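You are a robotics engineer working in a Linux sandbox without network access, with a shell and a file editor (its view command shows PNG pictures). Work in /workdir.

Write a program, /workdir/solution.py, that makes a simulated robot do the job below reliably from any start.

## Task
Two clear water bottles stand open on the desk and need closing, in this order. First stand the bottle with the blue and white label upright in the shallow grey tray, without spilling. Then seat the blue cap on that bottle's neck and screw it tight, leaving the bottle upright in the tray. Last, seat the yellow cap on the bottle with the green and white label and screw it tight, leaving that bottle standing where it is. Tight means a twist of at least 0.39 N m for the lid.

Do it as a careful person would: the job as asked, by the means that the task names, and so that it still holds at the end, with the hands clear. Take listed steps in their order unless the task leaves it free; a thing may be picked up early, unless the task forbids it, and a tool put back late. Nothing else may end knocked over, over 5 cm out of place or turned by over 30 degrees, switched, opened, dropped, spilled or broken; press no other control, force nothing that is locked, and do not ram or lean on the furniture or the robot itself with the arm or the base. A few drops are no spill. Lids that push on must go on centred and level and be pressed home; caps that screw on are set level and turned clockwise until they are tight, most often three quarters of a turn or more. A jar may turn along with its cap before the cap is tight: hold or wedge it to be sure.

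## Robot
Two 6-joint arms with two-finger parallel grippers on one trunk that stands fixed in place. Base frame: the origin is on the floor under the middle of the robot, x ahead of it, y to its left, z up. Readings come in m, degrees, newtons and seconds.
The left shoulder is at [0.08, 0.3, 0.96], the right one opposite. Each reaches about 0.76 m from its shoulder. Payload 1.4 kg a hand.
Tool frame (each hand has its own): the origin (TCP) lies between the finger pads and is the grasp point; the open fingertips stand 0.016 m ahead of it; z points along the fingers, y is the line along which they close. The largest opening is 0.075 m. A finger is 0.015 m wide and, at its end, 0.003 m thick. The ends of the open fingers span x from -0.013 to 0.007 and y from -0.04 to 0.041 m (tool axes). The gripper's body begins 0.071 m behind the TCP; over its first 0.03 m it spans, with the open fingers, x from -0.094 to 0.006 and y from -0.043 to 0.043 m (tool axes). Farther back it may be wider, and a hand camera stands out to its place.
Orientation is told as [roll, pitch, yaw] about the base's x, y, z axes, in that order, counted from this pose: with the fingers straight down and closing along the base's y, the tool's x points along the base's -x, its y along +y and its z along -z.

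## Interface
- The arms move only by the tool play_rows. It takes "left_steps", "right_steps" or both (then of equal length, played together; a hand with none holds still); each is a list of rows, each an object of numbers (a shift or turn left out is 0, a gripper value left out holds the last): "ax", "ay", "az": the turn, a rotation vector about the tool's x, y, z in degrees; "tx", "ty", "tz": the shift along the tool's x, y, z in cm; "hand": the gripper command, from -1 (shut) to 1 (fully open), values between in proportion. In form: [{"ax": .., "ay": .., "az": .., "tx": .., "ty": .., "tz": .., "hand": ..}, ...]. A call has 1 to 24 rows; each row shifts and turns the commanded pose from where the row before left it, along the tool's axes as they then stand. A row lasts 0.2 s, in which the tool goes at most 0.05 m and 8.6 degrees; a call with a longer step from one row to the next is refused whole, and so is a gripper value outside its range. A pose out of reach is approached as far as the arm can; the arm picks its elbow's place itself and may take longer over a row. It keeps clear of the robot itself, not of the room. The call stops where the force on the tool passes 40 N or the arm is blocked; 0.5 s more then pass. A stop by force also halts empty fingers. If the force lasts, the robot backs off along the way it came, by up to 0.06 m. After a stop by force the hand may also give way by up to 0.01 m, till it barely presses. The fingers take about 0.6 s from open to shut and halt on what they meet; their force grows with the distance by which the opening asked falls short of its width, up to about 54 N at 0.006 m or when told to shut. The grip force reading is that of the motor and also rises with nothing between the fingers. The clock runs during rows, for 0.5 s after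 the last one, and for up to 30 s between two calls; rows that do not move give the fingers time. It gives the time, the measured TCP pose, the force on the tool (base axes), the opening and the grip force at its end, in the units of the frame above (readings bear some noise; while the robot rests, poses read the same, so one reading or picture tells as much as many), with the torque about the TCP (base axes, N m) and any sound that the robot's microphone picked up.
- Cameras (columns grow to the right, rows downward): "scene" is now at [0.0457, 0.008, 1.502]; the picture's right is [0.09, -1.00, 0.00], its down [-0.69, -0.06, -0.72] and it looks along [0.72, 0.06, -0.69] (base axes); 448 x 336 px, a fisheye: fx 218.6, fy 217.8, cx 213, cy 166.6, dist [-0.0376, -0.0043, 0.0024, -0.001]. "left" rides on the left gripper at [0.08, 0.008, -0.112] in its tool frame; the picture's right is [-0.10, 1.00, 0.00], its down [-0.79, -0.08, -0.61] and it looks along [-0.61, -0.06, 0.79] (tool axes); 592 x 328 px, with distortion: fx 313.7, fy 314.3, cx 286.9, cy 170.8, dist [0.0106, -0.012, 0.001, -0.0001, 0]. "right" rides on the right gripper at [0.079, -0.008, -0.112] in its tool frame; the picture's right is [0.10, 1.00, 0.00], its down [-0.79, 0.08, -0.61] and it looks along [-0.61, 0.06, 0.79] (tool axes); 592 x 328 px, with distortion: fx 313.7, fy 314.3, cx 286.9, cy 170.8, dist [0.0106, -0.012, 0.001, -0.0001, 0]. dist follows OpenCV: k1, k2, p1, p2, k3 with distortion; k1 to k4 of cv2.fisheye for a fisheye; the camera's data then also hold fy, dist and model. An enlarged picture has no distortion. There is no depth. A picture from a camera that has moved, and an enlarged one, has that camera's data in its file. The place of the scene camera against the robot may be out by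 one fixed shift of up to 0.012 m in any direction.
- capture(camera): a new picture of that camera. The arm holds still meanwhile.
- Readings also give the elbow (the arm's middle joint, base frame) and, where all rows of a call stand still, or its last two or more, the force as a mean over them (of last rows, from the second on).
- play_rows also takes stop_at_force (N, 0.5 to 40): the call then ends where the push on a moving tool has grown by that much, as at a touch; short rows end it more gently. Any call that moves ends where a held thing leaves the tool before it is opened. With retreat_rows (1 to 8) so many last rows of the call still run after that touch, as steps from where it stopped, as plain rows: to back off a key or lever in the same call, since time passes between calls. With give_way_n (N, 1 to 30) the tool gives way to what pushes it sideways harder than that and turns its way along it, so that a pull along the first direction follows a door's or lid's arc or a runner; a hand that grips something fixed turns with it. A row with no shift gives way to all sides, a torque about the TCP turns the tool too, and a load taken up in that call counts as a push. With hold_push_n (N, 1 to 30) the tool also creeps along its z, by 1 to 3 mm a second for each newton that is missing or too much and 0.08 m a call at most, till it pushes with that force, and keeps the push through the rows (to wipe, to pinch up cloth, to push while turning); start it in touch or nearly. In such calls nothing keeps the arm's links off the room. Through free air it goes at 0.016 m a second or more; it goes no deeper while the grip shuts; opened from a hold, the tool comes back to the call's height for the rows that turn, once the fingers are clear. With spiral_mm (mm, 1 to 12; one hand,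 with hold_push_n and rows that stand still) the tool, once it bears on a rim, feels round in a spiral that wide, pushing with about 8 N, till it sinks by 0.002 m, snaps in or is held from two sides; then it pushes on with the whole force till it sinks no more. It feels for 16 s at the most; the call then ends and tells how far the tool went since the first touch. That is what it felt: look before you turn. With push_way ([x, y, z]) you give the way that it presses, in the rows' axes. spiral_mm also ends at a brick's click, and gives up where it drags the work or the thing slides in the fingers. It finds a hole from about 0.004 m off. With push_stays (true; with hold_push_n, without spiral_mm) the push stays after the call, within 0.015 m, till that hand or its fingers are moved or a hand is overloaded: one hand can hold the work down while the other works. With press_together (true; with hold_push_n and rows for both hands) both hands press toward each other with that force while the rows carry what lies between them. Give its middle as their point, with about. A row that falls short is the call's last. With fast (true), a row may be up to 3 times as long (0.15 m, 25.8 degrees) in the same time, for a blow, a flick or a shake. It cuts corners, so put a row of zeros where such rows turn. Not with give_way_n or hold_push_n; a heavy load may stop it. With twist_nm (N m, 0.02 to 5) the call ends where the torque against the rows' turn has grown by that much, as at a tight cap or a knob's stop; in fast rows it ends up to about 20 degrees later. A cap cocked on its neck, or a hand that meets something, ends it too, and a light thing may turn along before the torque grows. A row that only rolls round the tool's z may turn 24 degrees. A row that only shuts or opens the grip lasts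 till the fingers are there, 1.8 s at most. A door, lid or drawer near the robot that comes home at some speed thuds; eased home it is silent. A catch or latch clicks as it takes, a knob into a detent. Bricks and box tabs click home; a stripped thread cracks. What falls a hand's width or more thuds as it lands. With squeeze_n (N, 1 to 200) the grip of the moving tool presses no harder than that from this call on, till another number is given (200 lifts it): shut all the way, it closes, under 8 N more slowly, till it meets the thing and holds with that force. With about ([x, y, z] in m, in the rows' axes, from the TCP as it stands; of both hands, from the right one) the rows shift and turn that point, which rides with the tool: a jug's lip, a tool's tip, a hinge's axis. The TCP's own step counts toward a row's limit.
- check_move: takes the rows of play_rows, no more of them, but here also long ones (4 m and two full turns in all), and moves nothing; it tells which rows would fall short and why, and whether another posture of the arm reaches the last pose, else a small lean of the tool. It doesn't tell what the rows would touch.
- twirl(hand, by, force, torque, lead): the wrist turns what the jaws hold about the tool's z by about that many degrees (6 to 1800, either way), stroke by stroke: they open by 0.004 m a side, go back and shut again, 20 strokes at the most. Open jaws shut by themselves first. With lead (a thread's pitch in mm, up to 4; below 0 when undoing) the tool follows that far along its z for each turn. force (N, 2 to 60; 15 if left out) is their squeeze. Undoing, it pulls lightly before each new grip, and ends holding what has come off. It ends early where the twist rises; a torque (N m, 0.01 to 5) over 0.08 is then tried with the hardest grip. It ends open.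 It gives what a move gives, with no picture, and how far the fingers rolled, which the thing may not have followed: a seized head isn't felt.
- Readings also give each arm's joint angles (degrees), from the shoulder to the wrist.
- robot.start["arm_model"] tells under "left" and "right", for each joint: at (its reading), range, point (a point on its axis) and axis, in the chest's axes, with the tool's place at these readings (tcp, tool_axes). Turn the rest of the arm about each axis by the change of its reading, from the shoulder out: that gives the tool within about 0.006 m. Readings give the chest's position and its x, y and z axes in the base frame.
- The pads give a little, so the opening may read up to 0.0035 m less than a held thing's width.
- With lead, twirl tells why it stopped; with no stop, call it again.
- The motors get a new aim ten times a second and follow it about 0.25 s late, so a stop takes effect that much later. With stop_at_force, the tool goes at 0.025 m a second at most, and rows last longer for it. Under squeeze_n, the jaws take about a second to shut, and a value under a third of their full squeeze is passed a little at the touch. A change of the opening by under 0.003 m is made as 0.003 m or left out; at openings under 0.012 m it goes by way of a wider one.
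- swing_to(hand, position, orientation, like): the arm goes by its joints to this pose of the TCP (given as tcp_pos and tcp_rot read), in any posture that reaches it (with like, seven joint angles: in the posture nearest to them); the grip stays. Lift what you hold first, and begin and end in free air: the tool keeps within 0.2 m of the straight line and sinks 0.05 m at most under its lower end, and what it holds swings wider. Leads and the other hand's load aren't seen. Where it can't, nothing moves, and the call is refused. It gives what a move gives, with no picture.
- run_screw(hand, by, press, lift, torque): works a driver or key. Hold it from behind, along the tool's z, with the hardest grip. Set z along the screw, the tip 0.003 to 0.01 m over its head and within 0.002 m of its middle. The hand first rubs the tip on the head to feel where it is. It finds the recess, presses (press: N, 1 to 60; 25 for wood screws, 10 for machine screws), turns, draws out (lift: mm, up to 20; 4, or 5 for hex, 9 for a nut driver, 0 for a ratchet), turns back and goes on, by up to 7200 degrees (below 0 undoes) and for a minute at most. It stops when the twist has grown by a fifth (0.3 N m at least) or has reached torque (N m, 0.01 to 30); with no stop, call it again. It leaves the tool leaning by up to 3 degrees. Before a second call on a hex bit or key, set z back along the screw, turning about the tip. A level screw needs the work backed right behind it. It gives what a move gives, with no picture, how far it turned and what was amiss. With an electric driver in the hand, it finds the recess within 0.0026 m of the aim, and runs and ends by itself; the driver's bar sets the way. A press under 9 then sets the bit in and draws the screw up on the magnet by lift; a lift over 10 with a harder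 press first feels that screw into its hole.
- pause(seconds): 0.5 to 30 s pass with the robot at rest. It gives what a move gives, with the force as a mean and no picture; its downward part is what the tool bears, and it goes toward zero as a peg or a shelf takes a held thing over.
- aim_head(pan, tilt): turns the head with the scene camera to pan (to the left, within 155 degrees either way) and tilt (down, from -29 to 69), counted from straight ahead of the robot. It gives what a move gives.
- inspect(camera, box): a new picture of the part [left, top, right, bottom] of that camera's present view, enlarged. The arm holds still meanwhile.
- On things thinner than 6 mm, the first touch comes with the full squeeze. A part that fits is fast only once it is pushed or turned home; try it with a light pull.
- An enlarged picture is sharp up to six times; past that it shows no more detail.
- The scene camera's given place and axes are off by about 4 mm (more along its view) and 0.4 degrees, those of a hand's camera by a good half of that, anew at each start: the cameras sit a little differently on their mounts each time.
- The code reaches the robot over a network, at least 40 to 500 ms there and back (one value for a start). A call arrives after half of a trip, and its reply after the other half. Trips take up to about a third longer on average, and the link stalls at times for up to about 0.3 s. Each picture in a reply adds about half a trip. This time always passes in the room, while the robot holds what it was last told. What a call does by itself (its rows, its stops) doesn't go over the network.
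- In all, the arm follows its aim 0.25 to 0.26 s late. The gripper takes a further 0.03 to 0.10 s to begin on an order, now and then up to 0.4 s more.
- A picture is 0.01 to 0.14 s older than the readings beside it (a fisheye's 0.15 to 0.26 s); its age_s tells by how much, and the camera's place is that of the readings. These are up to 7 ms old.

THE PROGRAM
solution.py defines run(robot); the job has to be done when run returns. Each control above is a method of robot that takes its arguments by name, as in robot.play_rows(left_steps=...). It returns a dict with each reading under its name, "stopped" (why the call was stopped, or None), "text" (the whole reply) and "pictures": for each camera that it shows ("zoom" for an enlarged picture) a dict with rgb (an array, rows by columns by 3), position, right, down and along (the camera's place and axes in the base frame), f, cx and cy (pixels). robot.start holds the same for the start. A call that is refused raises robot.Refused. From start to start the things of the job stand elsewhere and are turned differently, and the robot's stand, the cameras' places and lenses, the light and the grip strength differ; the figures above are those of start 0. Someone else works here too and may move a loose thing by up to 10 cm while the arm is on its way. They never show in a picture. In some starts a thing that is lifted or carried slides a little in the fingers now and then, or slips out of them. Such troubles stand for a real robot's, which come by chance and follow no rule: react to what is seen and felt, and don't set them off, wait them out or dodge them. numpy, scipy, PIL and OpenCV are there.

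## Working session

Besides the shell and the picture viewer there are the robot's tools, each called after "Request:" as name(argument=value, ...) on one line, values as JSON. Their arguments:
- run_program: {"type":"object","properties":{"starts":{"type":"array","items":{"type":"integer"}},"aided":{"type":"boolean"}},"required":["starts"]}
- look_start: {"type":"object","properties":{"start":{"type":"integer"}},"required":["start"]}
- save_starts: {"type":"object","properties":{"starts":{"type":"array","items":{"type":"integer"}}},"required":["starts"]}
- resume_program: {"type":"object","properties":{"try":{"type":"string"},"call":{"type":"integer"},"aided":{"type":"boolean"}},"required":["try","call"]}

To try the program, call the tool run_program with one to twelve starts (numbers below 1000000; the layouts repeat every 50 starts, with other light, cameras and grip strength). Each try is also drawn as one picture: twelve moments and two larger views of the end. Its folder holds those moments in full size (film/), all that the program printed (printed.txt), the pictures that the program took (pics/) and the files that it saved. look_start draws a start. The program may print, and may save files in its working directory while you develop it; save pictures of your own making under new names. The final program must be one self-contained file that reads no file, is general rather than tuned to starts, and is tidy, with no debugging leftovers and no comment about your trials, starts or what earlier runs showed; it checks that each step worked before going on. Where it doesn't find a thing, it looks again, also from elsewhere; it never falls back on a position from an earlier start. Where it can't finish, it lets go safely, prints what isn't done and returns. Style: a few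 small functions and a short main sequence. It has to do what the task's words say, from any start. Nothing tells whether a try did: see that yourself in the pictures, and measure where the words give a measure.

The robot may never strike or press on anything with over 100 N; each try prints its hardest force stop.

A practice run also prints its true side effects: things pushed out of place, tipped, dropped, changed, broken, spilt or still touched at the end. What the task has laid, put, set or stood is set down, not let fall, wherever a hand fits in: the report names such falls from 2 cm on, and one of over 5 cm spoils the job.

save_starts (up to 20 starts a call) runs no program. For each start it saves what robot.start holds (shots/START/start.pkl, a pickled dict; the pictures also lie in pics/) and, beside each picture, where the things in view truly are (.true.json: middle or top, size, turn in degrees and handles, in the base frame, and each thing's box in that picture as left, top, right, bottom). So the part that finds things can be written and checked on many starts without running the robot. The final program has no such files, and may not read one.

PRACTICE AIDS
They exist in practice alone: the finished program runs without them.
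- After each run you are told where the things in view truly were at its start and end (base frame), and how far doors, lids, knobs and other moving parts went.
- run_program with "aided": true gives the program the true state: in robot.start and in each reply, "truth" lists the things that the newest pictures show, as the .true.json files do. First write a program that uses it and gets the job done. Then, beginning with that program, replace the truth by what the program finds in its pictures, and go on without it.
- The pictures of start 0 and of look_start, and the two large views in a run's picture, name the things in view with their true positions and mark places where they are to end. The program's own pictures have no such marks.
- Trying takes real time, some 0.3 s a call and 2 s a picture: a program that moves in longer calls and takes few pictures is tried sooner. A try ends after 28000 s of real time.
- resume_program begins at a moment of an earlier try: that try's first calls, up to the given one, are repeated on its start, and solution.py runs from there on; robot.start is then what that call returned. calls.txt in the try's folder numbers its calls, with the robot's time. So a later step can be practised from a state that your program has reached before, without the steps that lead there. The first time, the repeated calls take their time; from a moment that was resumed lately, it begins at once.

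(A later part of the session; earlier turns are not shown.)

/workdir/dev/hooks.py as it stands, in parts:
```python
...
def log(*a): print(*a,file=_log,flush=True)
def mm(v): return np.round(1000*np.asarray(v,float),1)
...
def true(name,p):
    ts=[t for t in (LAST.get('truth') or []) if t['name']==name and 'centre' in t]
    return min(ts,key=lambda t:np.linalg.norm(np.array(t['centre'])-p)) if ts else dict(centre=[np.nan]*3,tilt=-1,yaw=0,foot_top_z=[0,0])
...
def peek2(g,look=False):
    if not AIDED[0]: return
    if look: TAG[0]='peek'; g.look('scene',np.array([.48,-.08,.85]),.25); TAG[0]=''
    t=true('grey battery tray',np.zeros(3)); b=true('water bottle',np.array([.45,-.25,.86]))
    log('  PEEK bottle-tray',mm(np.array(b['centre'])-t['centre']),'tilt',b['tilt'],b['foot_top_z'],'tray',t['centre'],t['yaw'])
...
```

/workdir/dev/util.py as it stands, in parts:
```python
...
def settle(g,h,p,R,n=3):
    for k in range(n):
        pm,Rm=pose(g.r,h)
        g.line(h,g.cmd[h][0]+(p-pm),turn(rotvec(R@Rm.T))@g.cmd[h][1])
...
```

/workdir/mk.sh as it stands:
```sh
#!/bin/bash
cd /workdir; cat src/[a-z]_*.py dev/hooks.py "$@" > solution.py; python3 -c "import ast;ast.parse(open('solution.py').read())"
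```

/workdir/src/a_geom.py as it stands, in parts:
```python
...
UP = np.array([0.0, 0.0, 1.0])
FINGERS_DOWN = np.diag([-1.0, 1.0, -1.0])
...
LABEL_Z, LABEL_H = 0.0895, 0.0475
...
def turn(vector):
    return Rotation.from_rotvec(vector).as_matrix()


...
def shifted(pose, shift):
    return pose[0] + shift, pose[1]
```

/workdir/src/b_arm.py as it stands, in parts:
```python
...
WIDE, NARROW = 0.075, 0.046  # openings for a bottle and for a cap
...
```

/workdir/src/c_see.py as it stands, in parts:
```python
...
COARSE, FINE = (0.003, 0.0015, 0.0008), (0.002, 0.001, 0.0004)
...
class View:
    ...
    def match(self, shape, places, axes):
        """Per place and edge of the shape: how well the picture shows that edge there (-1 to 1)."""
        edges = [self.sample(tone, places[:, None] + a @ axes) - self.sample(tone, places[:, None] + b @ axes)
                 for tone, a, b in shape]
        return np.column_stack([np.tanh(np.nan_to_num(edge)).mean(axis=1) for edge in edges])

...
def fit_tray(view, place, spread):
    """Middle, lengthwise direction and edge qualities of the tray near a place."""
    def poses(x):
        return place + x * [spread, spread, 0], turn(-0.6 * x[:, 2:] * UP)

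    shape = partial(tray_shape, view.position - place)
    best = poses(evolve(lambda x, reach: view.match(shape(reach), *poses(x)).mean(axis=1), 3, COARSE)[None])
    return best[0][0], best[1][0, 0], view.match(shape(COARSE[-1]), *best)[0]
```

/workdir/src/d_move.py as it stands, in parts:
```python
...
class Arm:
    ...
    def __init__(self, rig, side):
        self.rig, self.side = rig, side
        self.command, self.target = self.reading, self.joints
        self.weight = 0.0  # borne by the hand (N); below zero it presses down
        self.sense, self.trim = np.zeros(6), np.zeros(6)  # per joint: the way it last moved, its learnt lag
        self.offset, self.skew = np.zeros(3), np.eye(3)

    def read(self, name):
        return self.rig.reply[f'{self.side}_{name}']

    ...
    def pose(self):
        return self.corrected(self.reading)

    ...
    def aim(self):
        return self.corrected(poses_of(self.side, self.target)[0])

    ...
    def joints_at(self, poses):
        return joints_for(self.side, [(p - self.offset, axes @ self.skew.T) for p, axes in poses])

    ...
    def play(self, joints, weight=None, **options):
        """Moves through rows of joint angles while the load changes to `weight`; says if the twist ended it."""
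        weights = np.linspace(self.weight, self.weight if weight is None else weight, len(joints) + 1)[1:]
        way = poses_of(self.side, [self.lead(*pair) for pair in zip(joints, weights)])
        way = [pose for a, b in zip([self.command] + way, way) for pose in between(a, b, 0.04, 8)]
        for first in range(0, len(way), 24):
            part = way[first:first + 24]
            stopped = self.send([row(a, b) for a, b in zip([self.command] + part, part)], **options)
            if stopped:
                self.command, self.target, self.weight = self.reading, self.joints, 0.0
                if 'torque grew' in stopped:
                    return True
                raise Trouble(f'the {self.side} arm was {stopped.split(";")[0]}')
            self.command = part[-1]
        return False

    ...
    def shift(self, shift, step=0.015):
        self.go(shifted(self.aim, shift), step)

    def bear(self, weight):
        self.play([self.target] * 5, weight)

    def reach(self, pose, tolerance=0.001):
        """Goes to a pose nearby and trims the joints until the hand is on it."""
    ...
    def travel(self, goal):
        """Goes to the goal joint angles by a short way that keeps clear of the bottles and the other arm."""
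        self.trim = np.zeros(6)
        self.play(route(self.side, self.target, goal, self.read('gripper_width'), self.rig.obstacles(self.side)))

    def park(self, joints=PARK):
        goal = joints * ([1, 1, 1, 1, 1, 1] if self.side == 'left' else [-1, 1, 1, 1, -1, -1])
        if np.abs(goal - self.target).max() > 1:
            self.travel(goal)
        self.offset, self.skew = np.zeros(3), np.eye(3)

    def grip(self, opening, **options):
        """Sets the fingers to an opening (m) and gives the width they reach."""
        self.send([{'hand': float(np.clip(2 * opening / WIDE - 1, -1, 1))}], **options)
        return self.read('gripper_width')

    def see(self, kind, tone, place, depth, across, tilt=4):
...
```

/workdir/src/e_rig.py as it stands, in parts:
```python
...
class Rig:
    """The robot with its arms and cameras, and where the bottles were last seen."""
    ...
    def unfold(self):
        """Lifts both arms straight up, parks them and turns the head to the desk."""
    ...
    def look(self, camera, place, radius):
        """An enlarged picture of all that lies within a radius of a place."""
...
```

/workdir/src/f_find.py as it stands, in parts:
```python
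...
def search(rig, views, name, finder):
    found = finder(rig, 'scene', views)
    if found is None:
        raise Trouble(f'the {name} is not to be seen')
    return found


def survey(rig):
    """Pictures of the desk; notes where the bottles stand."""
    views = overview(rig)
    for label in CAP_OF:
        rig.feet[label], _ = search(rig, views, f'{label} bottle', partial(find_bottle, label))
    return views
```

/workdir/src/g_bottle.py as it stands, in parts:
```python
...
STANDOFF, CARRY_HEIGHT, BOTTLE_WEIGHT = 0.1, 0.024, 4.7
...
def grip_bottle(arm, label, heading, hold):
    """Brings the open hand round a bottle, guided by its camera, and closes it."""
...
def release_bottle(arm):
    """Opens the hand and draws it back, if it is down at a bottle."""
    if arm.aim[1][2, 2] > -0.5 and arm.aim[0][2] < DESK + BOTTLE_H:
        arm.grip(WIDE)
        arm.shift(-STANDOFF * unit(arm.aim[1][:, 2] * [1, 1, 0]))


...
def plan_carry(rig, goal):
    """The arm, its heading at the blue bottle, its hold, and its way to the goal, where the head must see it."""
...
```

```bash
cd /workdir && python3 - <<'E'
import re
p='src/d_move.py'; s=open(p).read()
s=s.replace("""        self.command, self.target = self.reading, self.joints
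        self.weight = 0.0  # borne by the hand (N); below zero it presses down
        self.sense,""","""        self.settle()
        self.sense,""")
s=s.replace("""    def read(self, name):""","""    def settle(self):
        \"\"\"Takes the measured pose for the commanded one, as the robot does at a stop.\"\"\"
        self.command, self.target = self.reading, self.joints
        self.weight = 0.0  # borne by the hand (N); below zero it presses down

    def read(self, name):""")
s=s.replace("""                self.command, self.target, self.weight = self.reading, self.joints, 0.0
""","""                for arm in self.rig.arms.values():
                    arm.settle()
""")
s=s.replace("""            self.travel(goal)
        self.offset,""","""            self.travel(goal)
            p, axes = self.command  # rows are relative, so stops leave an error; an absolute move ends it
            angles = Rotation.from_matrix(axes @ FINGERS_DOWN).as_euler('xyz', degrees=True)
            log('  park miss', (self.target - self.joints).round(1))
            self.rig.reply = self.rig.robot.swing_to(hand=self.side, position=p.tolist(), orientation=angles.tolist(),
                                                     like=self.read('joint angles'))
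            log('  park miss', (self.target - self.joints).round(1), self.rig.reply['clock'])
        self.offset,""")
open(p,'w').write(s)
p='src/c_see.py'; s=open(p).read()
s=s.replace("return best[0][0], best[1][0, 0], view.match(shape(COARSE[-1]), *best)[0]","return best[0][0], best[1][0, 0], view.match(shape(COARSE[0]), *best)[0]")
open(p,'w').write(s)
E
cat > dev/s9.py <<'E'
@wrap
def run(robot):
    rig=Rig(robot); rig.unfold()
    views = survey(rig)
    tray, along = search(rig, views, 'tray', find_tray)
    arm, heading, hold, way = plan_carry(rig, tray)
    grip_bottle(arm, 'blue', heading, hold)
    arm.bear(BOTTLE_WEIGHT)
    arm.reach(way[0], 0.003); peek2(rig, True)
    arm.play(arm.joints_at(way))
    arm.reach(way[-1], 0.002)
    rng=np.random.default_rng(int(1e4*tray[0])+int(1e4*abs(rig.feet['blue'][1])))
    def shot():
        label = arm.pose[0] + (LABEL_Z - hold[1]) * UP
        TAG[0]='over'; view = rig.look('scene', label - 0.02 * UP, 0.15); TAG[0]=''
        LOG[-1].update(label=label,tray=tray,axes=arm.pose[1],side=arm.side,hold=hold); peek2(rig)
    shot()
    arm.reach((way[-1][0]+rng.uniform(-1,1,3)*[.008,.008,0], turn(rng.uniform(-1,1,3)*[.04,.04,0])@way[-1][1]),.003); shot()
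    arm.reach(way[-1],.002); shot()
    t=true('grey battery tray',np.zeros(3)); b=true('water bottle',np.array([.45,-.25,.86]))
    off=rng.choice([-.009,-.007,-.005,.005,.007,.009]); log('OFF',off)
    miss=(np.array(t['centre'])-b['centre'])*[1,1,0]+[0,off,0]
    arm.reach(shifted(arm.pose,miss),.0015); shot()
    arm.shift(-(CARRY_HEIGHT + 0.002) * UP, 0.003); log('down miss',mm(arm.aim[0]-arm.pose[0])); shot()
    arm.bear(-0.5); log('down miss',mm(arm.aim[0]-arm.pose[0])); shot()
    arm.grip(WIDE); arm.bear(0); shot()
    release_bottle(arm); arm.park(); peek2(rig,True)
E
./mk.sh dev/s9.py
```

```text
(no output)
```

Request:
run_program(starts=[0,2,3,5,6,9,18,21], aided=true)

```text
start 0: the program ran to its end; ended at 38 s after 26 calls; force stops 0; side effects: water bottle is still touched; picture: runs/021_start0/film.png
truly, at the start (base frame, m): water bottle middle [0.607, 0.088, 0.866], turned -7.0 degrees; grey battery tray top [0.53, -0.16, 0.763], turned 0.0 degrees; water bottle middle [0.53, 0.276, 0.866], turned -46.0 degrees; grey battery tray middle [0.53, -0.16, 0.766], turned 0.0 degrees; lid middle [0.63, -0.24, 0.766], turned -90.0 degrees; green practice board middle [0.745, -0.085, 0.774], turned -90.0 degrees; steel board holder middle [0.745, -0.085, 0.767], turned -90.0 degrees; soldering iron middle [0.811, -0.205, 0.799], turned -90.0 degrees; soldering iron rest middle [0.81, -0.19, 0.783], turned -90.0 degrees; top desk drawer middle [0.635, -0.569, 0.618], slid to 0.0 (shut 0.0, open 0.36)
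truly, at the end (base frame, m): water bottle middle [0.597, 0.087, 0.868], turned -7.0 degrees; water bottle middle [0.53, 0.276, 0.866], turned -46.0 degrees; lid middle [0.63, 0.23, 0.766], turned -90.0 degrees; tester contact spring middle [0.771, 0.132, 0.785], slid to -0.0 (shut 0.0, open 0.002); test button middle [0.776, 0.088, 0.78], slid to -0.0 (shut 0.0, open 0.002); yellow battery tester middle [0.795, 0.105, 0.774], turned -94.0 degrees; green practice board middle [0.745, -0.085, 0.774], turned -90.0 degrees; steel board holder middle [0.745, -0.085, 0.767], turned -90.0 degrees; first bay contact spring middle [0.826, -0.02, 0.791], slid to -0.0 (shut 0.0, open 0.002); grey battery tray middle [0.53, -0.16, 0.766], turned 0.0 degrees; white battery charger middle [0.87, -0.035, 0.777], turned -88.0 degrees; experiment board middle [0.85, 0.31, 0.78], turned -87.0 degrees; motor switch middle [0.793, 0.369, 0.782], slid to 0.0 (shut 0.0, open 0.012); soldering iron rest middle [0.81, -0.19, 0.783], turned -90.0 degrees; board power switch middle [0.791, 0.407, 0.782], slid to 0.0 (shut 0.0, open 0.012); soldering iron middle [0.811, -0.205, 0.799], turned -90.0 degrees
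truly, parts that move: top desk drawer slides from 0 (shut) to 360 (open) mm: 0 at the start, 0 to 0 on the way, 0 at the end; test button slides from 0 (shut) to 2 (open) mm: -0 at the start, -0 to -0 on the way, -0 at the end; first bay contact spring slides from 0 (shut) to 2 (open) mm: -0 at the start, -0 to -0 on the way, -0 at the end; second bay contact spring slides from 0 (shut) to 2 (open) mm: -0 at the start, -0 to -0 on the way, -0 at the end; yellow propeller turns from 0 (shut) to 360 (open) degrees: -0 at the start, -0 to -0 on the way, -0 at the end; motor switch slides from 0 (shut) to 12 (open) mm: 0 at the start, 0 to 0 on the way, 0 at the end; tester contact spring slides from 0 (shut) to 2 (open) mm: -0 at the start, -0 to -0 on the way, -0 at the end; board power switch slides from 0 (shut) to 12 (open) mm: 0 at the start, 0 to 0 on the way, 0 at the end
CRASH 
<run_path>.Trouble: the right arm was stopped in row 2 (right hand): the arm was blocked

start 2: the program ran to its end; ended at 80 s after 70 calls; force stops 0; side effects: water bottle tipped; spilled 207 ml or g; cell tray was pushed out of place; something was spilt; picture: runs/021_start2/film.png
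truly, at the start (base frame, m): water bottle middle [0.576, -0.053, 0.866], turned -98.0 degrees; grey battery tray top [0.48, -0.21, 0.763], turned 0.0 degrees; water bottle middle [0.523, 0.037, 0.866], turned 158.0 degrees; grey battery tray middle [0.48, -0.21, 0.766], turned 0.0 degrees; lid middle [0.58, -0.29, 0.766], turned -90.0 degrees; green practice board middle [0.695, -0.135, 0.774], turned -90.0 degrees; steel board holder middle [0.695, -0.135, 0.767], turned -90.0 degrees; soldering iron middle [0.761, -0.255, 0.799], turned -90.0 degrees; yellow bell button middle [0.752, 0.223, 0.779], slid to -0.0 (shut 0.0, open 0.002); soldering iron rest middle [0.76, -0.24, 0.783], turned -90.0 degrees; experiment board middle [0.8, 0.26, 0.78], turned -87.0 degrees; yellow battery tester middle [0.745, 0.055, 0.774], turned -94.0 degrees
truly, at the end (base frame, m): water bottle middle [1.051, 0.04, 0.032], turned -173.0 degrees; grey battery tray top [0.468, -0.282, 0.763], turned 7.0 degrees; water bottle middle [0.523, 0.037, 0.866], turned 158.0 degrees; grey battery tray middle [0.468, -0.282, 0.766], turned 7.0 degrees; lid middle [0.58, -0.29, 0.766], turned -90.0 degrees; lid middle [0.58, 0.18, 0.766], turned -90.0 degrees
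truly, parts that move: yellow bell button slides from 0 (shut) to 2 (open) mm: -0 at the start, -0 to -0 on the way, -0 at the end; test button slides from 0 (shut) to 2 (open) mm: -0 at the start, -0 to -0 on the way, -0 at the end; yellow propeller turns from 0 (shut) to 360 (open) degrees: -0 at the start, -0 to -0 on the way, -0 at the end; servo dial turns from 0 (shut) to 180 (open) degrees: 0 at the start, 0 to 0 on the way, 0 at the end; second bay contact spring slides from 0 (shut) to 2 (open) mm: -0 at the start, -0 to -0 on the way, -0 at the end; top desk drawer slides from 0 (shut) to 360 (open) mm: 0 at the start, 0 to 0 on the way, 0 at the end

start 3: the program ran to its end; ended at 68 s after 55 calls; force stops 0; side effects: none; picture: runs/021_start3/film.png
truly, at the start (base frame, m): water bottle middle [0.575, 0.022, 0.866], turned -130.0 degrees; grey battery tray top [0.48, -0.16, 0.763], turned 0.0 degrees; water bottle middle [0.453, 0.296, 0.866], turned 95.0 degrees; grey battery tray middle [0.48, -0.16, 0.766], turned 0.0 degrees; lid middle [0.58, -0.24, 0.766], turned -90.0 degrees; lid middle [0.58, 0.23, 0.766], turned -90.0 degrees; soldering iron middle [0.761, -0.205, 0.799], turned -90.0 degrees; green practice board middle [0.695, -0.085, 0.774], turned -90.0 degrees; steel board holder middle [0.695, -0.085, 0.767], turned -90.0 degrees; soldering iron rest middle [0.76, -0.19, 0.783], turned -90.0 degrees; top desk drawer middle [0.585, -0.569, 0.618], slid to 0.0 (shut 0.0, open 0.36); empty white reel middle [0.635, -0.645, 0.772], turned -70.0 degrees; kitchen scale tare button middle [0.724, -0.575, 0.779], slid to -0.0 (shut 0.0, open 0.002)
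truly, at the end (base frame, m): water bottle middle [0.491, -0.164, 0.87], turned -112.0 degrees; grey battery tray top [0.485, -0.16, 0.763], turned 0.0 degrees; water bottle middle [0.453, 0.296, 0.866], turned 95.0 degrees; grey battery tray middle [0.485, -0.16, 0.766], turned 0.0 degrees; lid middle [0.58, 0.23, 0.766], turned -90.0 degrees; lid middle [0.58, -0.24, 0.766], turned -90.0 degrees
truly, parts that move: top desk drawer slides from 0 (shut) to 360 (open) mm: 0 at the start, 0 to 0 on the way, 0 at the end; kitchen scale tare button slides from 0 (shut) to 2 (open) mm: -0 at the start, -0 to -0 on the way, -0 at the end; test button slides from 0 (shut) to 2 (open) mm: -0 at the start, -0 to -0 on the way, -0 at the end; yellow bell button slides from 0 (shut) to 2 (open) mm: -0 at the start, -0 to -0 on the way, -0 at the end; servo dial turns from 0 (shut) to 180 (open) degrees: 0 at the start, 0 to 0 on the way, 0 at the end; first bay contact spring slides from 0 (shut) to 2 (open) mm: -0 at the start, -0 to -0 on the way, -0 at the end; second bay contact spring slides from 0 (shut) to 2 (open) mm: -0 at the start, -0 to -0 on the way, -0 at the end; yellow propeller turns from 0 (shut) to 360 (open) degrees: -0 at the start, -0 to -0 on the way, -0 at the end

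start 5: the program ran to its end; ended at 81 s after 68 calls; force stops 0; side effects: water bottle tipped; spilled 211 ml or g; cell tray was pushed out of place; something was spilt; picture: runs/021_start5/film.png
truly, at the start (base frame, m): water bottle middle [0.519, 0.035, 0.866], turned 66.0 degrees; grey battery tray top [0.43, -0.16, 0.763], turned 0.0 degrees; water bottle middle [0.422, 0.062, 0.866], turned 104.0 degrees; lid middle [0.53, -0.24, 0.766], turned -90.0 degrees; grey battery tray middle [0.43, -0.16, 0.766], turned 0.0 degrees; lid middle [0.53, 0.23, 0.766], turned -90.0 degrees; yellow bell button middle [0.702, 0.273, 0.779], slid to -0.0 (shut 0.0, open 0.002); soldering iron middle [0.711, -0.205, 0.799], turned -90.0 degrees; green practice board middle [0.645, -0.085, 0.774], turned -90.0 degrees; steel board holder middle [0.645, -0.085, 0.767], turned -90.0 degrees; soldering iron rest middle [0.71, -0.19, 0.783], turned -90.0 degrees; test button middle [0.676, 0.088, 0.78], slid to -0.0 (shut 0.0, open 0.002); experiment board middle [0.75, 0.31, 0.78], turned -87.0 degrees; yellow battery tester middle [0.695, 0.105, 0.774], turned -94.0 degrees; top desk drawer middle [0.535, -0.569, 0.618], slid to 0.0 (shut 0.0, open 0.36); kitchen scale tare button middle [0.674, -0.575, 0.779], slid to -0.0 (shut 0.0, open 0.002)
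truly, at the end (base frame, m): water bottle middle [0.374, -0.215, 0.792], turned 152.0 degrees; grey battery tray top [0.432, -0.379, 0.763], turned 27.0 degrees; water bottle middle [0.422, 0.062, 0.866], turned 104.0 degrees; grey battery tray middle [0.432, -0.379, 0.766], turned 27.0 degrees; lid middle [0.53, -0.24, 0.766], turned -90.0 degrees; lid middle [0.53, 0.23, 0.766], turned -90.0 degrees
truly, parts that move: yellow bell button slides from 0 (shut) to 2 (open) mm: -0 at the start, -0 to -0 on the way, -0 at the end; test button slides from 0 (shut) to 2 (open) mm: -0 at the start, -0 to -0 on the way, -0 at the end; top desk drawer slides from 0 (shut) to 360 (open) mm: 0 at the start, 0 to 0 on the way, 0 at the end; kitchen scale tare button slides from 0 (shut) to 2 (open) mm: -0 at the start, -0 to -0 on the way, -0 at the end; servo dial turns from 0 (shut) to 180 (open) degrees: 0 at the start, 0 to 0 on the way, 0 at the end; yellow propeller turns from 0 (shut) to 360 (open) degrees: -0 at the start, -0 to -0 on the way, -0 at the end; first bay contact spring slides from 0 (shut) to 2 (open) mm: -0 at the start, -0 to -0 on the way, -0 at the end; second bay contact spring slides from 0 (shut) to 2 (open) mm: -0 at the start, -0 to -0 on the way, -0 at the end

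start 6: the program ran to its end; ended at 23 s after 15 calls; force stops 0; side effects: none; picture: runs/021_start6/film.png
truly, at the start (base frame, m): water bottle middle [0.442, -0.001, 0.866], turned 105.0 degrees; grey battery tray top [0.38, -0.21, 0.763], turned 0.0 degrees; water bottle middle [0.393, 0.115, 0.866], turned -27.0 degrees; lid middle [0.48, -0.29, 0.766], turned -90.0 degrees; grey battery tray middle [0.38, -0.21, 0.766], turned 0.0 degrees; lid middle [0.48, 0.18, 0.766], turned -90.0 degrees; motor switch middle [0.643, 0.319, 0.782], slid to 0.0 (shut 0.0, open 0.012); board power switch middle [0.641, 0.357, 0.782], slid to 0.0 (shut 0.0, open 0.012); soldering iron middle [0.661, -0.255, 0.799], turned -90.0 degrees; servo dial middle [0.652, 0.27, 0.79], turned to 0.0 degrees (shut 0.0, open 180.0); green practice board middle [0.595, -0.135, 0.774], turned -90.0 degrees; steel board holder middle [0.595, -0.135, 0.767], turned -90.0 degrees; yellow bell button middle [0.652, 0.223, 0.779], slid to -0.0 (shut 0.0, open 0.002); transistor bag middle [0.607, 0.45, 0.765]; soldering iron rest middle [0.66, -0.24, 0.783], turned -90.0 degrees; experiment board middle [0.7, 0.26, 0.78], turned -87.0 degrees
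truly, at the end (base frame, m): water bottle middle [0.442, -0.001, 0.866], turned 105.0 degrees; grey battery tray top [0.38, -0.21, 0.763], turned 0.0 degrees; water bottle middle [0.393, 0.115, 0.866], turned -27.0 degrees; grey battery tray middle [0.38, -0.21, 0.766], turned 0.0 degrees; lid middle [0.48, -0.29, 0.766], turned -90.0 degrees; lid middle [0.48, 0.18, 0.766], turned -90.0 degrees; soldering iron middle [0.661, -0.255, 0.799], turned -90.0 degrees; transistor bag middle [0.607, 0.45, 0.765]; board power switch middle [0.641, 0.357, 0.782], slid to 0.0 (shut 0.0, open 0.012); motor switch middle [0.643, 0.319, 0.782], slid to 0.0 (shut 0.0, open 0.012)
truly, parts that move: motor switch slides from 0 (shut) to 12 (open) mm: 0 at the start, 0 to 0 on the way, 0 at the end; board power switch slides from 0 (shut) to 12 (open) mm: 0 at the start, 0 to 0 on the way, 0 at the end; servo dial turns from 0 (shut) to 180 (open) degrees: 0 at the start, 0 to 0 on the way, 0 at the end; yellow bell button slides from 0 (shut) to 2 (open) mm: -0 at the start, -0 to -0 on the way, -0 at the end; test button slides from 0 (shut) to 2 (open) mm: -0 at the start, -0 to -0 on the way, -0 at the end; top desk drawer slides from 0 (shut) to 360 (open) mm: 0 at the start, 0 to 0 on the way, 0 at the end
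CRASH le(f'the {name} is not to be seen')
<run_path>.Trouble: the blue bottle is not to be seen

start 9: the program ran to its end; ended at 24 s after 16 calls; force stops 0; side effects: none; picture: runs/021_start9/film.png
truly, at the start (base frame, m): water bottle middle [0.552, 0.018, 0.866], turned -92.0 degrees; grey battery tray top [0.38, -0.16, 0.763], turned 0.0 degrees; water bottle middle [0.414, 0.086, 0.866], turned 80.0 degrees; lid middle [0.48, -0.24, 0.766], turned -90.0 degrees; lid middle [0.48, 0.23, 0.766], turned -90.0 degrees; grey battery tray middle [0.38, -0.16, 0.766], turned 0.0 degrees; servo dial middle [0.652, 0.32, 0.79], turned to 0.0 degrees (shut 0.0, open 180.0); motor switch middle [0.643, 0.369, 0.782], slid to 0.0 (shut 0.0, open 0.012); yellow bell button middle [0.652, 0.273, 0.779], slid to -0.0 (shut 0.0, open 0.002); soldering iron middle [0.661, -0.205, 0.799], turned -90.0 degrees; soldering iron rest middle [0.66, -0.19, 0.783], turned -90.0 degrees; green practice board middle [0.595, -0.085, 0.774], turned -90.0 degrees; transistor bag middle [0.607, 0.5, 0.765]; steel board holder middle [0.595, -0.085, 0.767], turned -90.0 degrees; experiment board middle [0.7, 0.31, 0.78], turned -87.0 degrees; yellow battery tester middle [0.645, 0.105, 0.774], turned -94.0 degrees
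truly, at the end (base frame, m): water bottle middle [0.552, 0.018, 0.866], turned -92.0 degrees; grey battery tray top [0.38, -0.16, 0.763], turned 0.0 degrees; water bottle middle [0.414, 0.086, 0.866], turned 80.0 degrees; lid middle [0.48, -0.24, 0.766], turned -90.0 degrees; lid middle [0.48, 0.23, 0.766], turned -90.0 degrees; grey battery tray middle [0.38, -0.16, 0.766], turned 0.0 degrees; motor switch middle [0.643, 0.369, 0.782], slid to 0.0 (shut 0.0, open 0.012); servo dial middle [0.652, 0.32, 0.79], turned to 0.0 degrees (shut 0.0, open 180.0); transistor bag middle [0.607, 0.5, 0.765]
truly, parts that move: servo dial turns from 0 (shut) to 180 (open) degrees: 0 at the start, 0 to 0 on the way, 0 at the end; motor switch slides from 0 (shut) to 12 (open) mm: 0 at the start, 0 to 0 on the way, 0 at the end; yellow bell button slides from 0 (shut) to 2 (open) mm: -0 at the start, -0 to -0 on the way, -0 at the end; kitchen scale tare button slides from 0 (shut) to 2 (open) mm: -0 at the start, -0 to -0 on the way, -0 at the end; top desk drawer slides from 0 (shut) to 360 (open) mm: 0 at the start, 0 to 0 on the way, 0 at the end; board power switch slides from 0 (shut) to 12 (open) mm: 0 at the start, 0 to 0 on the way, 0 at the end
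CRASH e(f'the {name} is not to be seen')
<run_path>.Trouble: the green bottle is not to be seen

start 18: the program ran to its end; ended at 68 s after 53 calls; force stops 0; side effects: none; picture: runs/021_start18/film.png
truly, at the start (base frame, m): water bottle middle [0.593, 0.069, 0.866], turned 55.0 degrees; grey battery tray top [0.43, -0.16, 0.763], turned 0.0 degrees; water bottle middle [0.409, 0.14, 0.866], turned 0.0 degrees; grey battery tray middle [0.43, -0.16, 0.766], turned 0.0 degrees; lid middle [0.53, -0.24, 0.766], turned -90.0 degrees; lid middle [0.53, 0.23, 0.766], turned -90.0 degrees; soldering iron middle [0.711, -0.205, 0.799], turned -90.0 degrees; green practice board middle [0.645, -0.085, 0.774], turned -90.0 degrees; transistor bag middle [0.657, 0.5, 0.765]; steel board holder middle [0.645, -0.085, 0.767], turned -90.0 degrees; soldering iron rest middle [0.71, -0.19, 0.783], turned -90.0 degrees; test button middle [0.676, 0.088, 0.78], slid to -0.0 (shut 0.0, open 0.002); experiment board middle [0.75, 0.31, 0.78], turned -87.0 degrees; yellow battery tester middle [0.695, 0.105, 0.774], turned -94.0 degrees; top desk drawer middle [0.535, -0.569, 0.618], slid to 0.0 (shut 0.0, open 0.36); kitchen scale tare button middle [0.674, -0.575, 0.779], slid to -0.0 (shut 0.0, open 0.002)
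truly, at the end (base frame, m): water bottle middle [0.439, -0.149, 0.87], turned 78.0 degrees; water bottle middle [0.409, 0.14, 0.866], turned 0.0 degrees; lid middle [0.53, 0.23, 0.766], turned -90.0 degrees; lid middle [0.53, -0.24, 0.766], turned -90.0 degrees; grey battery tray middle [0.436, -0.154, 0.766], turned 0.0 degrees
truly, parts that move: test button slides from 0 (shut) to 2 (open) mm: -0 at the start, -0 to -0 on the way, -0 at the end; top desk drawer slides from 0 (shut) to 360 (open) mm: 0 at the start, 0 to 0 on the way, 0 at the end; kitchen scale tare button slides from 0 (shut) to 2 (open) mm: -0 at the start, -0 to -0 on the way, -0 at the end; yellow bell button slides from 0 (shut) to 2 (open) mm: -0 at the start, -0 to -0 on the way, -0 at the end; servo dial turns from 0 (shut) to 180 (open) degrees: 0 at the start, 0 to 0 on the way, 0 at the end; motor switch slides from 0 (shut) to 12 (open) mm: 0 at the start, 0 to 0 on the way, 0 at the end; yellow propeller turns from 0 (shut) to 360 (open) degrees: -0 at the start, -0 to -0 on the way, -0 at the end

start 21: the program ran to its end; ended at 79 s after 58 calls; force stops 0; side effects: none; picture: runs/021_start21/film.png
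truly, at the start (base frame, m): water bottle middle [0.58, 0.105, 0.866], turned 59.0 degrees; grey battery tray top [0.48, -0.16, 0.763], turned 0.0 degrees; water bottle middle [0.44, 0.163, 0.866], turned 63.0 degrees; grey battery tray middle [0.48, -0.16, 0.766], turned 0.0 degrees; lid middle [0.58, -0.24, 0.766], turned -90.0 degrees; lid middle [0.58, 0.23, 0.766], turned -90.0 degrees; soldering iron middle [0.761, -0.205, 0.799], turned -90.0 degrees; green practice board middle [0.695, -0.085, 0.774], turned -90.0 degrees; steel board holder middle [0.695, -0.085, 0.767], turned -90.0 degrees; soldering iron rest middle [0.76, -0.19, 0.783], turned -90.0 degrees; test button middle [0.726, 0.088, 0.78], slid to -0.0 (shut 0.0, open 0.002); yellow battery tester middle [0.745, 0.105, 0.774], turned -94.0 degrees; experiment board middle [0.8, 0.31, 0.78], turned -87.0 degrees; top desk drawer middle [0.585, -0.569, 0.618], slid to 0.0 (shut 0.0, open 0.36); empty white reel middle [0.635, -0.645, 0.772], turned -70.0 degrees
truly, at the end (base frame, m): water bottle middle [0.484, -0.152, 0.87], turned 61.0 degrees; water bottle middle [0.44, 0.163, 0.866], turned 63.0 degrees; grey battery tray middle [0.481, -0.157, 0.766], turned 0.0 degrees; lid middle [0.58, 0.23, 0.766], turned -90.0 degrees; lid middle [0.58, -0.24, 0.766], turned -90.0 degrees
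truly, parts that move: test button slides from 0 (shut) to 2 (open) mm: -0 at the start, -0 to -0 on the way, -0 at the end; top desk drawer slides from 0 (shut) to 360 (open) mm: 0 at the start, 0 to 0 on the way, 0 at the end; yellow bell button slides from 0 (shut) to 2 (open) mm: -0 at the start, -0 to -0 on the way, -0 at the end; yellow propeller turns from 0 (shut) to 360 (open) degrees: -0 at the start, -0 to -0 on the way, -0 at the end; servo arm turns from 0 (shut) to 180 (open) degrees: 0 at the start, 0 to 0 on the way, 0 at the end
```

```bash
cd /workdir && for s in 0 2 3 5 6 9 18 21; do echo "=== $s"; grep -v '^    reach\|^  File\|^    \|^Trace' runs/021_start$s/log.txt | sed 's/ tray \[0.*//' | cut -c1-150; done
```

```text
=== 0
  park miss [ 0.4  0.5 -0.1 -0.   0.1  0.2]
  park miss [ 0.3  0.5 -0.2  0.2  0.1  0.2] 6.2
  park miss [-0.2  0.3  0.1 -0.3 -0.3 -0.3]
  park miss [ 0.1  0.2  0.1 -0.2 -0.4 -0.2] 12.2
  find blue [606.1  95.8 849.5] [ 0.5 -0.6] [0.44 0.57 0.16 0.75 0.61]
  find green [531.  285.8 849.5] [ 0.6 -0.6] [0.27 0.54 0.08 0.64 0.35]
  find tray [ 529.7 -152.5  760. ] [ 1.    -0.004  0.   ] [0.9  0.87 0.85 0.93]
carry plan 0.0471 right 0.0 (75, 0.1) [2.9 9.3 0. ]
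  see bottle [19] [-15.2  -2.6  14. ] [-1.6 -3.4] [0.53 0.76 0.56 0.26 0.35] tool [-27.    5.8  83.1] off [0. 0. 0.] [0. 0. 0.]
  see label [22] [ 0.4 -0.3  1.4] [0.2 0.1] [0.7  0.83 0.51] tool [-1.6 -1.2 46.1] off [15.1  2.5 -8.8] [ 0.5  3.3 -1.7]
  [26] play_rows stops so far: 1 | stopped in row 2 (right hand): the arm was blocked; the commanded pose is now the measured one
<run_path>.Trouble: the right arm was stopped in row 2 (right hand): the arm was blocked

end clock 38.0 calls 26
=== 2
  park miss [ 0.6  0.8 -0.3 -0.  -0.4  0.7]
  park miss [ 0.2  0.7 -0.3 -0.  -0.2  0.5] 6.0
  park miss [-0.2  0.2 -0.   0.2 -0.  -0.6]
  park miss [ 0.1  0.2 -0.   0.2 -0.1 -0.4] 12.0
  find blue [583.2 -57.1 849.5] [ 0.3 -0.3] [0.32 0.52 0.14 0.75 0.51]
  find green [529.5  33.4 849.5] [ 0.1 -0.1] [0.46 0.45 0.09 0.61 0.35]
  find tray [ 489.1 -216.7  760. ] [ 1.    -0.002  0.   ] [0.95 0.88 0.84 0.94]
carry plan 0.045 right 60.0 (75, 0.1) [3.5 6.  0. ]
  see bottle [19] [-2.8 -6.   1.7] [ 0.2 -1.8] [0.46 0.47 0.49 0.13 0.25] tool [-16.4   2.5  92.4] off [0. 0. 0.] [0. 0. 0.]
  see label [23] [-0.1 -0.3 -3.4] [0.1 2.5] [0.53 0.53 0.5 ] tool [ 1.5 -0.8 46.2] off [2.8 6.4 1.2] [ 0.1  1.8 -0.3]
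  PEEK bottle-tray [ 97. 159. 102.] tilt 5 [0.758, 0.978]
  PEEK bottle-tray [17. 13. 92.] tilt 41 [0.752, 0.964]
  PEEK bottle-tray [23. 12. 92.] tilt 41 [0.753, 0.963]
  PEEK bottle-tray [19. 11. 92.] tilt 41 [0.753, 0.962]
OFF 0.005
  PEEK bottle-tray [ 5. 12. 92.] tilt 41 [0.754, 0.962]
down miss [ -5.6  -2.6 -21.5]
  PEEK bottle-tray [11. 16. 89.] tilt 45 [0.756, 0.954]
down miss [ -6.2  -2.5 -21. ]
  PEEK bottle-tray [12. 16. 89.] tilt 45 [0.756, 0.955]
  [64] play_rows heard: thud, thud
  PEEK bottle-tray [ 55. 319. 100.] tilt 0 [0.76, 0.973]
  park miss [ 0.2  0.2 -0.3  0.3 -0.3  0.3]
  park miss [ 0.1  0.3 -0.  -0.  -0.2  0.2] 79.8
  PEEK bottle-tray [ 55. 319. 100.] tilt 0 [0.76, 0.973]
end clock 79.8 calls 70
=== 3
  park miss [ 0.  -0.2 -0.3 -0.1  0.4  0.3]
  park miss [ 0.1 -0.3 -0.3  0.1  0.3  0.3] 5.9
  park miss [-0.3  0.5 -0.3  0.3  0.5 -0.4]
  park miss [-0.1  0.5 -0.3  0.3  0.5 -0.5] 11.9
  find blue [562.2  18.2 849.5] [0.2 0.4] [0.28 0.55 0.22 0.77 0.6 ]
  find green [439.1 289.8 849.5] [ 0.1 -0.1] [0.43 0.49 0.18 0.61 0.33]
  find tray [ 471.5 -165.3  760. ] [1.    0.003 0.   ] [0.92 0.9  0.86 0.93]
carry plan 0.0476 right 0.0 (75, 0.1) [3.4 6.9 0. ]
  see bottle [19] [ 14.3   0.2 -25.2] [3.4 0.3] [0.55 0.73 0.49 0.29 0.28] tool [  1.8  -5.9 117.7] off [0. 0. 0.] [0. 0. 0.]
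  see label [21] [ 1.6 -1.4  0.5] [0.6 0.7] [0.62 0.77 0.37] tool [-1.1 -2.7 46.5] off [-16.1  -0.4  18.9] [ 0.4 -3.1 -1.5]
  PEEK bottle-tray [ 95. 183. 125.] tilt 0 [0.784, 0.997]
  PEEK bottle-tray [  3.  -2. 116.] tilt 3 [0.773, 0.99]
  PEEK bottle-tray [  6.  -2. 115.] tilt 2 [0.773, 0.989]
  PEEK bottle-tray [  4.  -2. 115.] tilt 3 [0.772, 0.99]
OFF -0.007
  PEEK bottle-tray [ -2.  -8. 112.] tilt 3 [0.77, 0.987]
down miss [ -3.9  -4.8 -15.2]
  PEEK bottle-tray [ -1.  -3. 106.] tilt 5 [0.763, 0.981]
down miss [ -4.7  -3.4 -14.1]
  PEEK bottle-tray [ -1.  -3. 106.] tilt 5 [0.762, 0.981]
  PEEK bottle-tray [  6.  -4. 104.] tilt 0 [0.764, 0.977]
  park miss [ 0.2  0.2  0.4 -0.5  0.   0.3]
  park miss [-0.   0.2  0.4 -0.4  0.1  0.1] 67.4
  PEEK bottle-tray [  6.  -4. 104.] tilt 0 [0.764, 0.977]
end clock 67.4 calls 55
=== 5
  park miss [ 0.4  0.4 -0.2  0.1 -0.2  0.7]
  park miss [ 0.1  0.4 -0.2  0.1  0.1  0.5] 6.1
  park miss [-0.2  0.4 -0.6  0.5 -0.1 -0.3]
  park miss [-0.1  0.3 -0.6  0.5 -0.1 -0.3] 12.2
  find blue [523.   33.2 849.5] [0.1 0.2] [0.23 0.45 0.21 0.77 0.59]
  find green [426.   61.4 849.5] [ 0.  -0.1] [0.32 0.39 0.12 0.65 0.4 ]
  find tray [ 434.9 -161.9  760. ] [ 1.    -0.003  0.   ] [0.94 0.93 0.85 0.94]
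carry plan 0.022 right 59.99999999999999 (75, 0.1) [3.3 7.3 0. ]
  see bottle [19] [-5.1  2.5 -6.9] [0.3 1. ] [0.5  0.55 0.35 0.17 0.2 ] tool [ -9.7   6.7 103.5] off [0. 0. 0.] [0. 0. 0.]
  see label [21] [0.2 2.2 2.2] [-0.4  0.6] [0.59 0.58 0.47] tool [-5.1  0.5 47.3] off [ 5.  -2.8  5.3] [ 0.1 -0.9 -0.4]
  PEEK bottle-tray [ 90. 197. 101.] tilt 2 [0.759, 0.975]
  PEEK bottle-tray [ 17.  28. 100.] tilt 27 [0.751, 0.98]
  PEEK bottle-tray [ 21.  32. 101.] tilt 24 [0.752, 0.982]
  PEEK bottle-tray [ 17.  28. 100.] tilt 27 [0.751, 0.98]
OFF -0.009
  PEEK bottle-tray [ 14.  26. 100.] tilt 27 [0.751, 0.98]
down miss [  0.3  -7.  -25.3]
  PEEK bottle-tray [ 14.  32. 100.] tilt 25 [0.752, 0.98]
down miss [ -0.2  -6.8 -24. ]
  PEEK bottle-tray [ 14.  32. 100.] tilt 25 [0.752, 0.981]
  PEEK bottle-tray [  5.  34. 100.] tilt 27 [0.754, 0.978]
  park miss [ 0.1  0.6 -0.2 -0.   0.1 -0.1]
  park miss [ 0.1  0.5 -0.1 -0.1  0.1 -0.1] 81.0
  PEEK bottle-tray [-58. 164.  26.] tilt 90 [0.755, 0.829]
end clock 81.0 calls 68
=== 6
  park miss [ 0.2  0.7 -0.1 -0.3 -0.4  0.5]
  park miss [ 0.1  0.7 -0.2  0.  -0.3  0.4] 6.7
  park miss [ 0.5  0.   0.4 -0.1 -0.6  0.3]
  park miss [ 0.4  0.4 -0.1 -0.  -0.6  0.3] 13.5
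  find blue [439.7   4.6 849.5] [4.1 0.3] [0.   0.06 0.46 0.71 0.57]
  find blue [ 509.2 -246.5  849.5] [10.4 -0.5] [0.   0.01 0.01 0.47 0.51]
  find blue [721.6 217.  849.5] [-4.6 -9.3] [0.15 0.02 0.19 0.02 0.08]
<run_path>.Trouble: the blue bottle is not to be seen

end clock 17.3 calls 15
=== 9
  park miss [ 0.5  0.9 -0.7  0.2 -0.1  0.6]
  park miss [-0.1  0.8 -0.7  0.3  0.1  0.5] 6.7
  park miss [-0.6  0.3 -0.1  0.1  0.3 -0.6]
  park miss [-0.2  0.3 -0.1  0.1  0.2 -0.6] 13.3
  find blue [544.7  18.8 849.5] [0.6 0.1] [0.23 0.48 0.29 0.69 0.45]
  find green [398.4  85.1 849.5] [4.1 1.1] [0.   0.07 0.37 0.53 0.34]
  find green [620.5 298.3 849.5] [6.5 2.3] [0.19 0.2  0.12 0.25 0.24]
  find green [ 727.6 -302.7  849.5] [-3.6  3.7] [0.   0.   0.18 0.61 0.62]
<run_path>.Trouble: the green bottle is not to be seen

end clock 17.1 calls 16
=== 18
  park miss [ 0.2  0.5 -0.1 -0.2 -0.3  0. ]
  park miss [ 0.1  0.5 -0.  -0.1 -0.3  0. ] 6.2
  park miss [-0.1  0.5 -0.1  0.  -0.  -0.2]
  park miss [ 0.1  0.6 -0.3  0.1  0.  -0.3] 12.3
  find blue [587.1  74.  849.5] [-0.2 -0.2] [0.45 0.6  0.5  0.76 0.6 ]
  find green [667.4 301.5 849.5] [1.5 1.1] [0.17 0.23 0.15 0.23 0.27]
  find green [635.1 160.7 849.5] [-1.   3.4] [0.   0.01 0.26 0.28 0.32]
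  find green [404.7 144.5 849.5] [-0.2 -0.4] [0.33 0.39 0.08 0.59 0.26]
  find tray [ 426.4 -154.3  760. ] [1.    0.005 0.   ] [0.97 0.81 0.87 0.94]
carry plan 0.0476 right 0.0 (75, 0.1) [6.  8.5 0. ]
  see bottle [21] [ 11.2  -6.5 -18.7] [ 3.9 -2.1] [0.61 0.54 0.45 0.16 0.16] tool [ -3.2  -9.5 109.6] off [0. 0. 0.] [0. 0. 0.]
  see label [24] [ 1.7 -0.6  1.8] [0.2 0.2] [0.7  0.6  0.51] tool [-4.2 -0.8 46.6] off [-12.8   7.4  14.3] [ 1.  -1.9 -3.8]
  PEEK bottle-tray [165. 227. 123.] tilt 0 [0.782, 0.996]
  PEEK bottle-tray [  7.  -2. 123.] tilt 2 [0.781, 0.997]
  PEEK bottle-tray [  0.  -2. 125.] tilt 3 [0.783, 0.999]
  PEEK bottle-tray [  8.  -4. 124.] tilt 2 [0.782, 0.998]
OFF 0.009
  PEEK bottle-tray [ -1.  11. 125.] tilt 1 [0.783, 0.999]
down miss [-5.4 -2.  -9.2]
  PEEK bottle-tray [ -1.   7. 108.] tilt 3 [0.766, 0.982]
down miss [-5.8 -0.7 -5.4]
  PEEK bottle-tray [ -1.   6. 105.] tilt 2 [0.763, 0.979]
  PEEK bottle-tray [  3.   5. 104.] tilt 0 [0.764, 0.977]
  park miss [ 0.5  0.8 -0.7  0.3 -0.6  0.4]
  park miss [-0.3  0.8 -0.4  0.1  0.3 -0. ] 68.0
  PEEK bottle-tray [  3.   5. 104.] tilt 0 [0.764, 0.977]
end clock 68.0 calls 53
=== 21
  park miss [-0.1  0.1  0.3 -0.2 -0.1 -0.3]
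  park miss [-0.   0.3  0.  -0.1 -0.2 -0. ] 6.4
  park miss [-0.5  0.4 -0.2  0.2  0.3 -0.4]
  park miss [-0.   0.4 -0.2  0.2  0.1 -0.3] 12.8
  find blue [580.3  99.9 849.5] [0.1 0.2] [0.39 0.52 0.19 0.72 0.56]
  find green [438.3 158.9 849.5] [ 0.1 -0.2] [0.28 0.36 0.06 0.59 0.23]
  find tray [ 480.5 -167.7  760. ] [ 1.    -0.008  0.   ] [0.93 0.86 0.84 0.94]
carry plan 0.0474 right 20.0 (75, 0.1) [ 3.7 10.   0. ]
  see bottle [19] [-7.9  4.3  7.8] [-1.4 -1. ] [0.57 0.65 0.64 0.2  0.3 ] tool [-22.2   7.1  97.6] off [0. 0. 0.] [0. 0. 0.]
  see label [22] [-0.   1.   0.9] [0.6 0.5] [0.7  0.74 0.72] tool [-1.5  0.9 46.9] off [ 8.1 -4.3 -5.1] [-0.2  1.6  0.6]
  PEEK bottle-tray [ 96. 266. 121.] tilt 0 [0.78, 0.994]
  PEEK bottle-tray [ -1.   1. 128.] tilt 1 [0.786, 1.001]
  PEEK bottle-tray [ -9.  -1. 128.] tilt 3 [0.786, 1.002]
  PEEK bottle-tray [ -2.   1. 131.] tilt 1 [0.789, 1.004]
OFF 0.009
  PEEK bottle-tray [  1.   7. 129.] tilt 1 [0.788, 1.003]
down miss [-1.3  0.2 -4.3]
  PEEK bottle-tray [  1.   6. 109.] tilt 2 [0.767, 0.983]
down miss [-0.6  1.  -2.4]
  PEEK bottle-tray [  1.   6. 108.] tilt 2 [0.766, 0.982]
  PEEK bottle-tray [  2.  -3. 106.] tilt 4 [0.762, 0.981]
  park miss [-0.1  0.4 -0.   0.1 -0.1  0.2]
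  park miss [-0.1  0.3  0.2 -0.2 -0.1  0.2] 78.2
  PEEK bottle-tray [  3.   5. 104.] tilt 0 [0.764, 0.977]
end clock 78.2 calls 58
```

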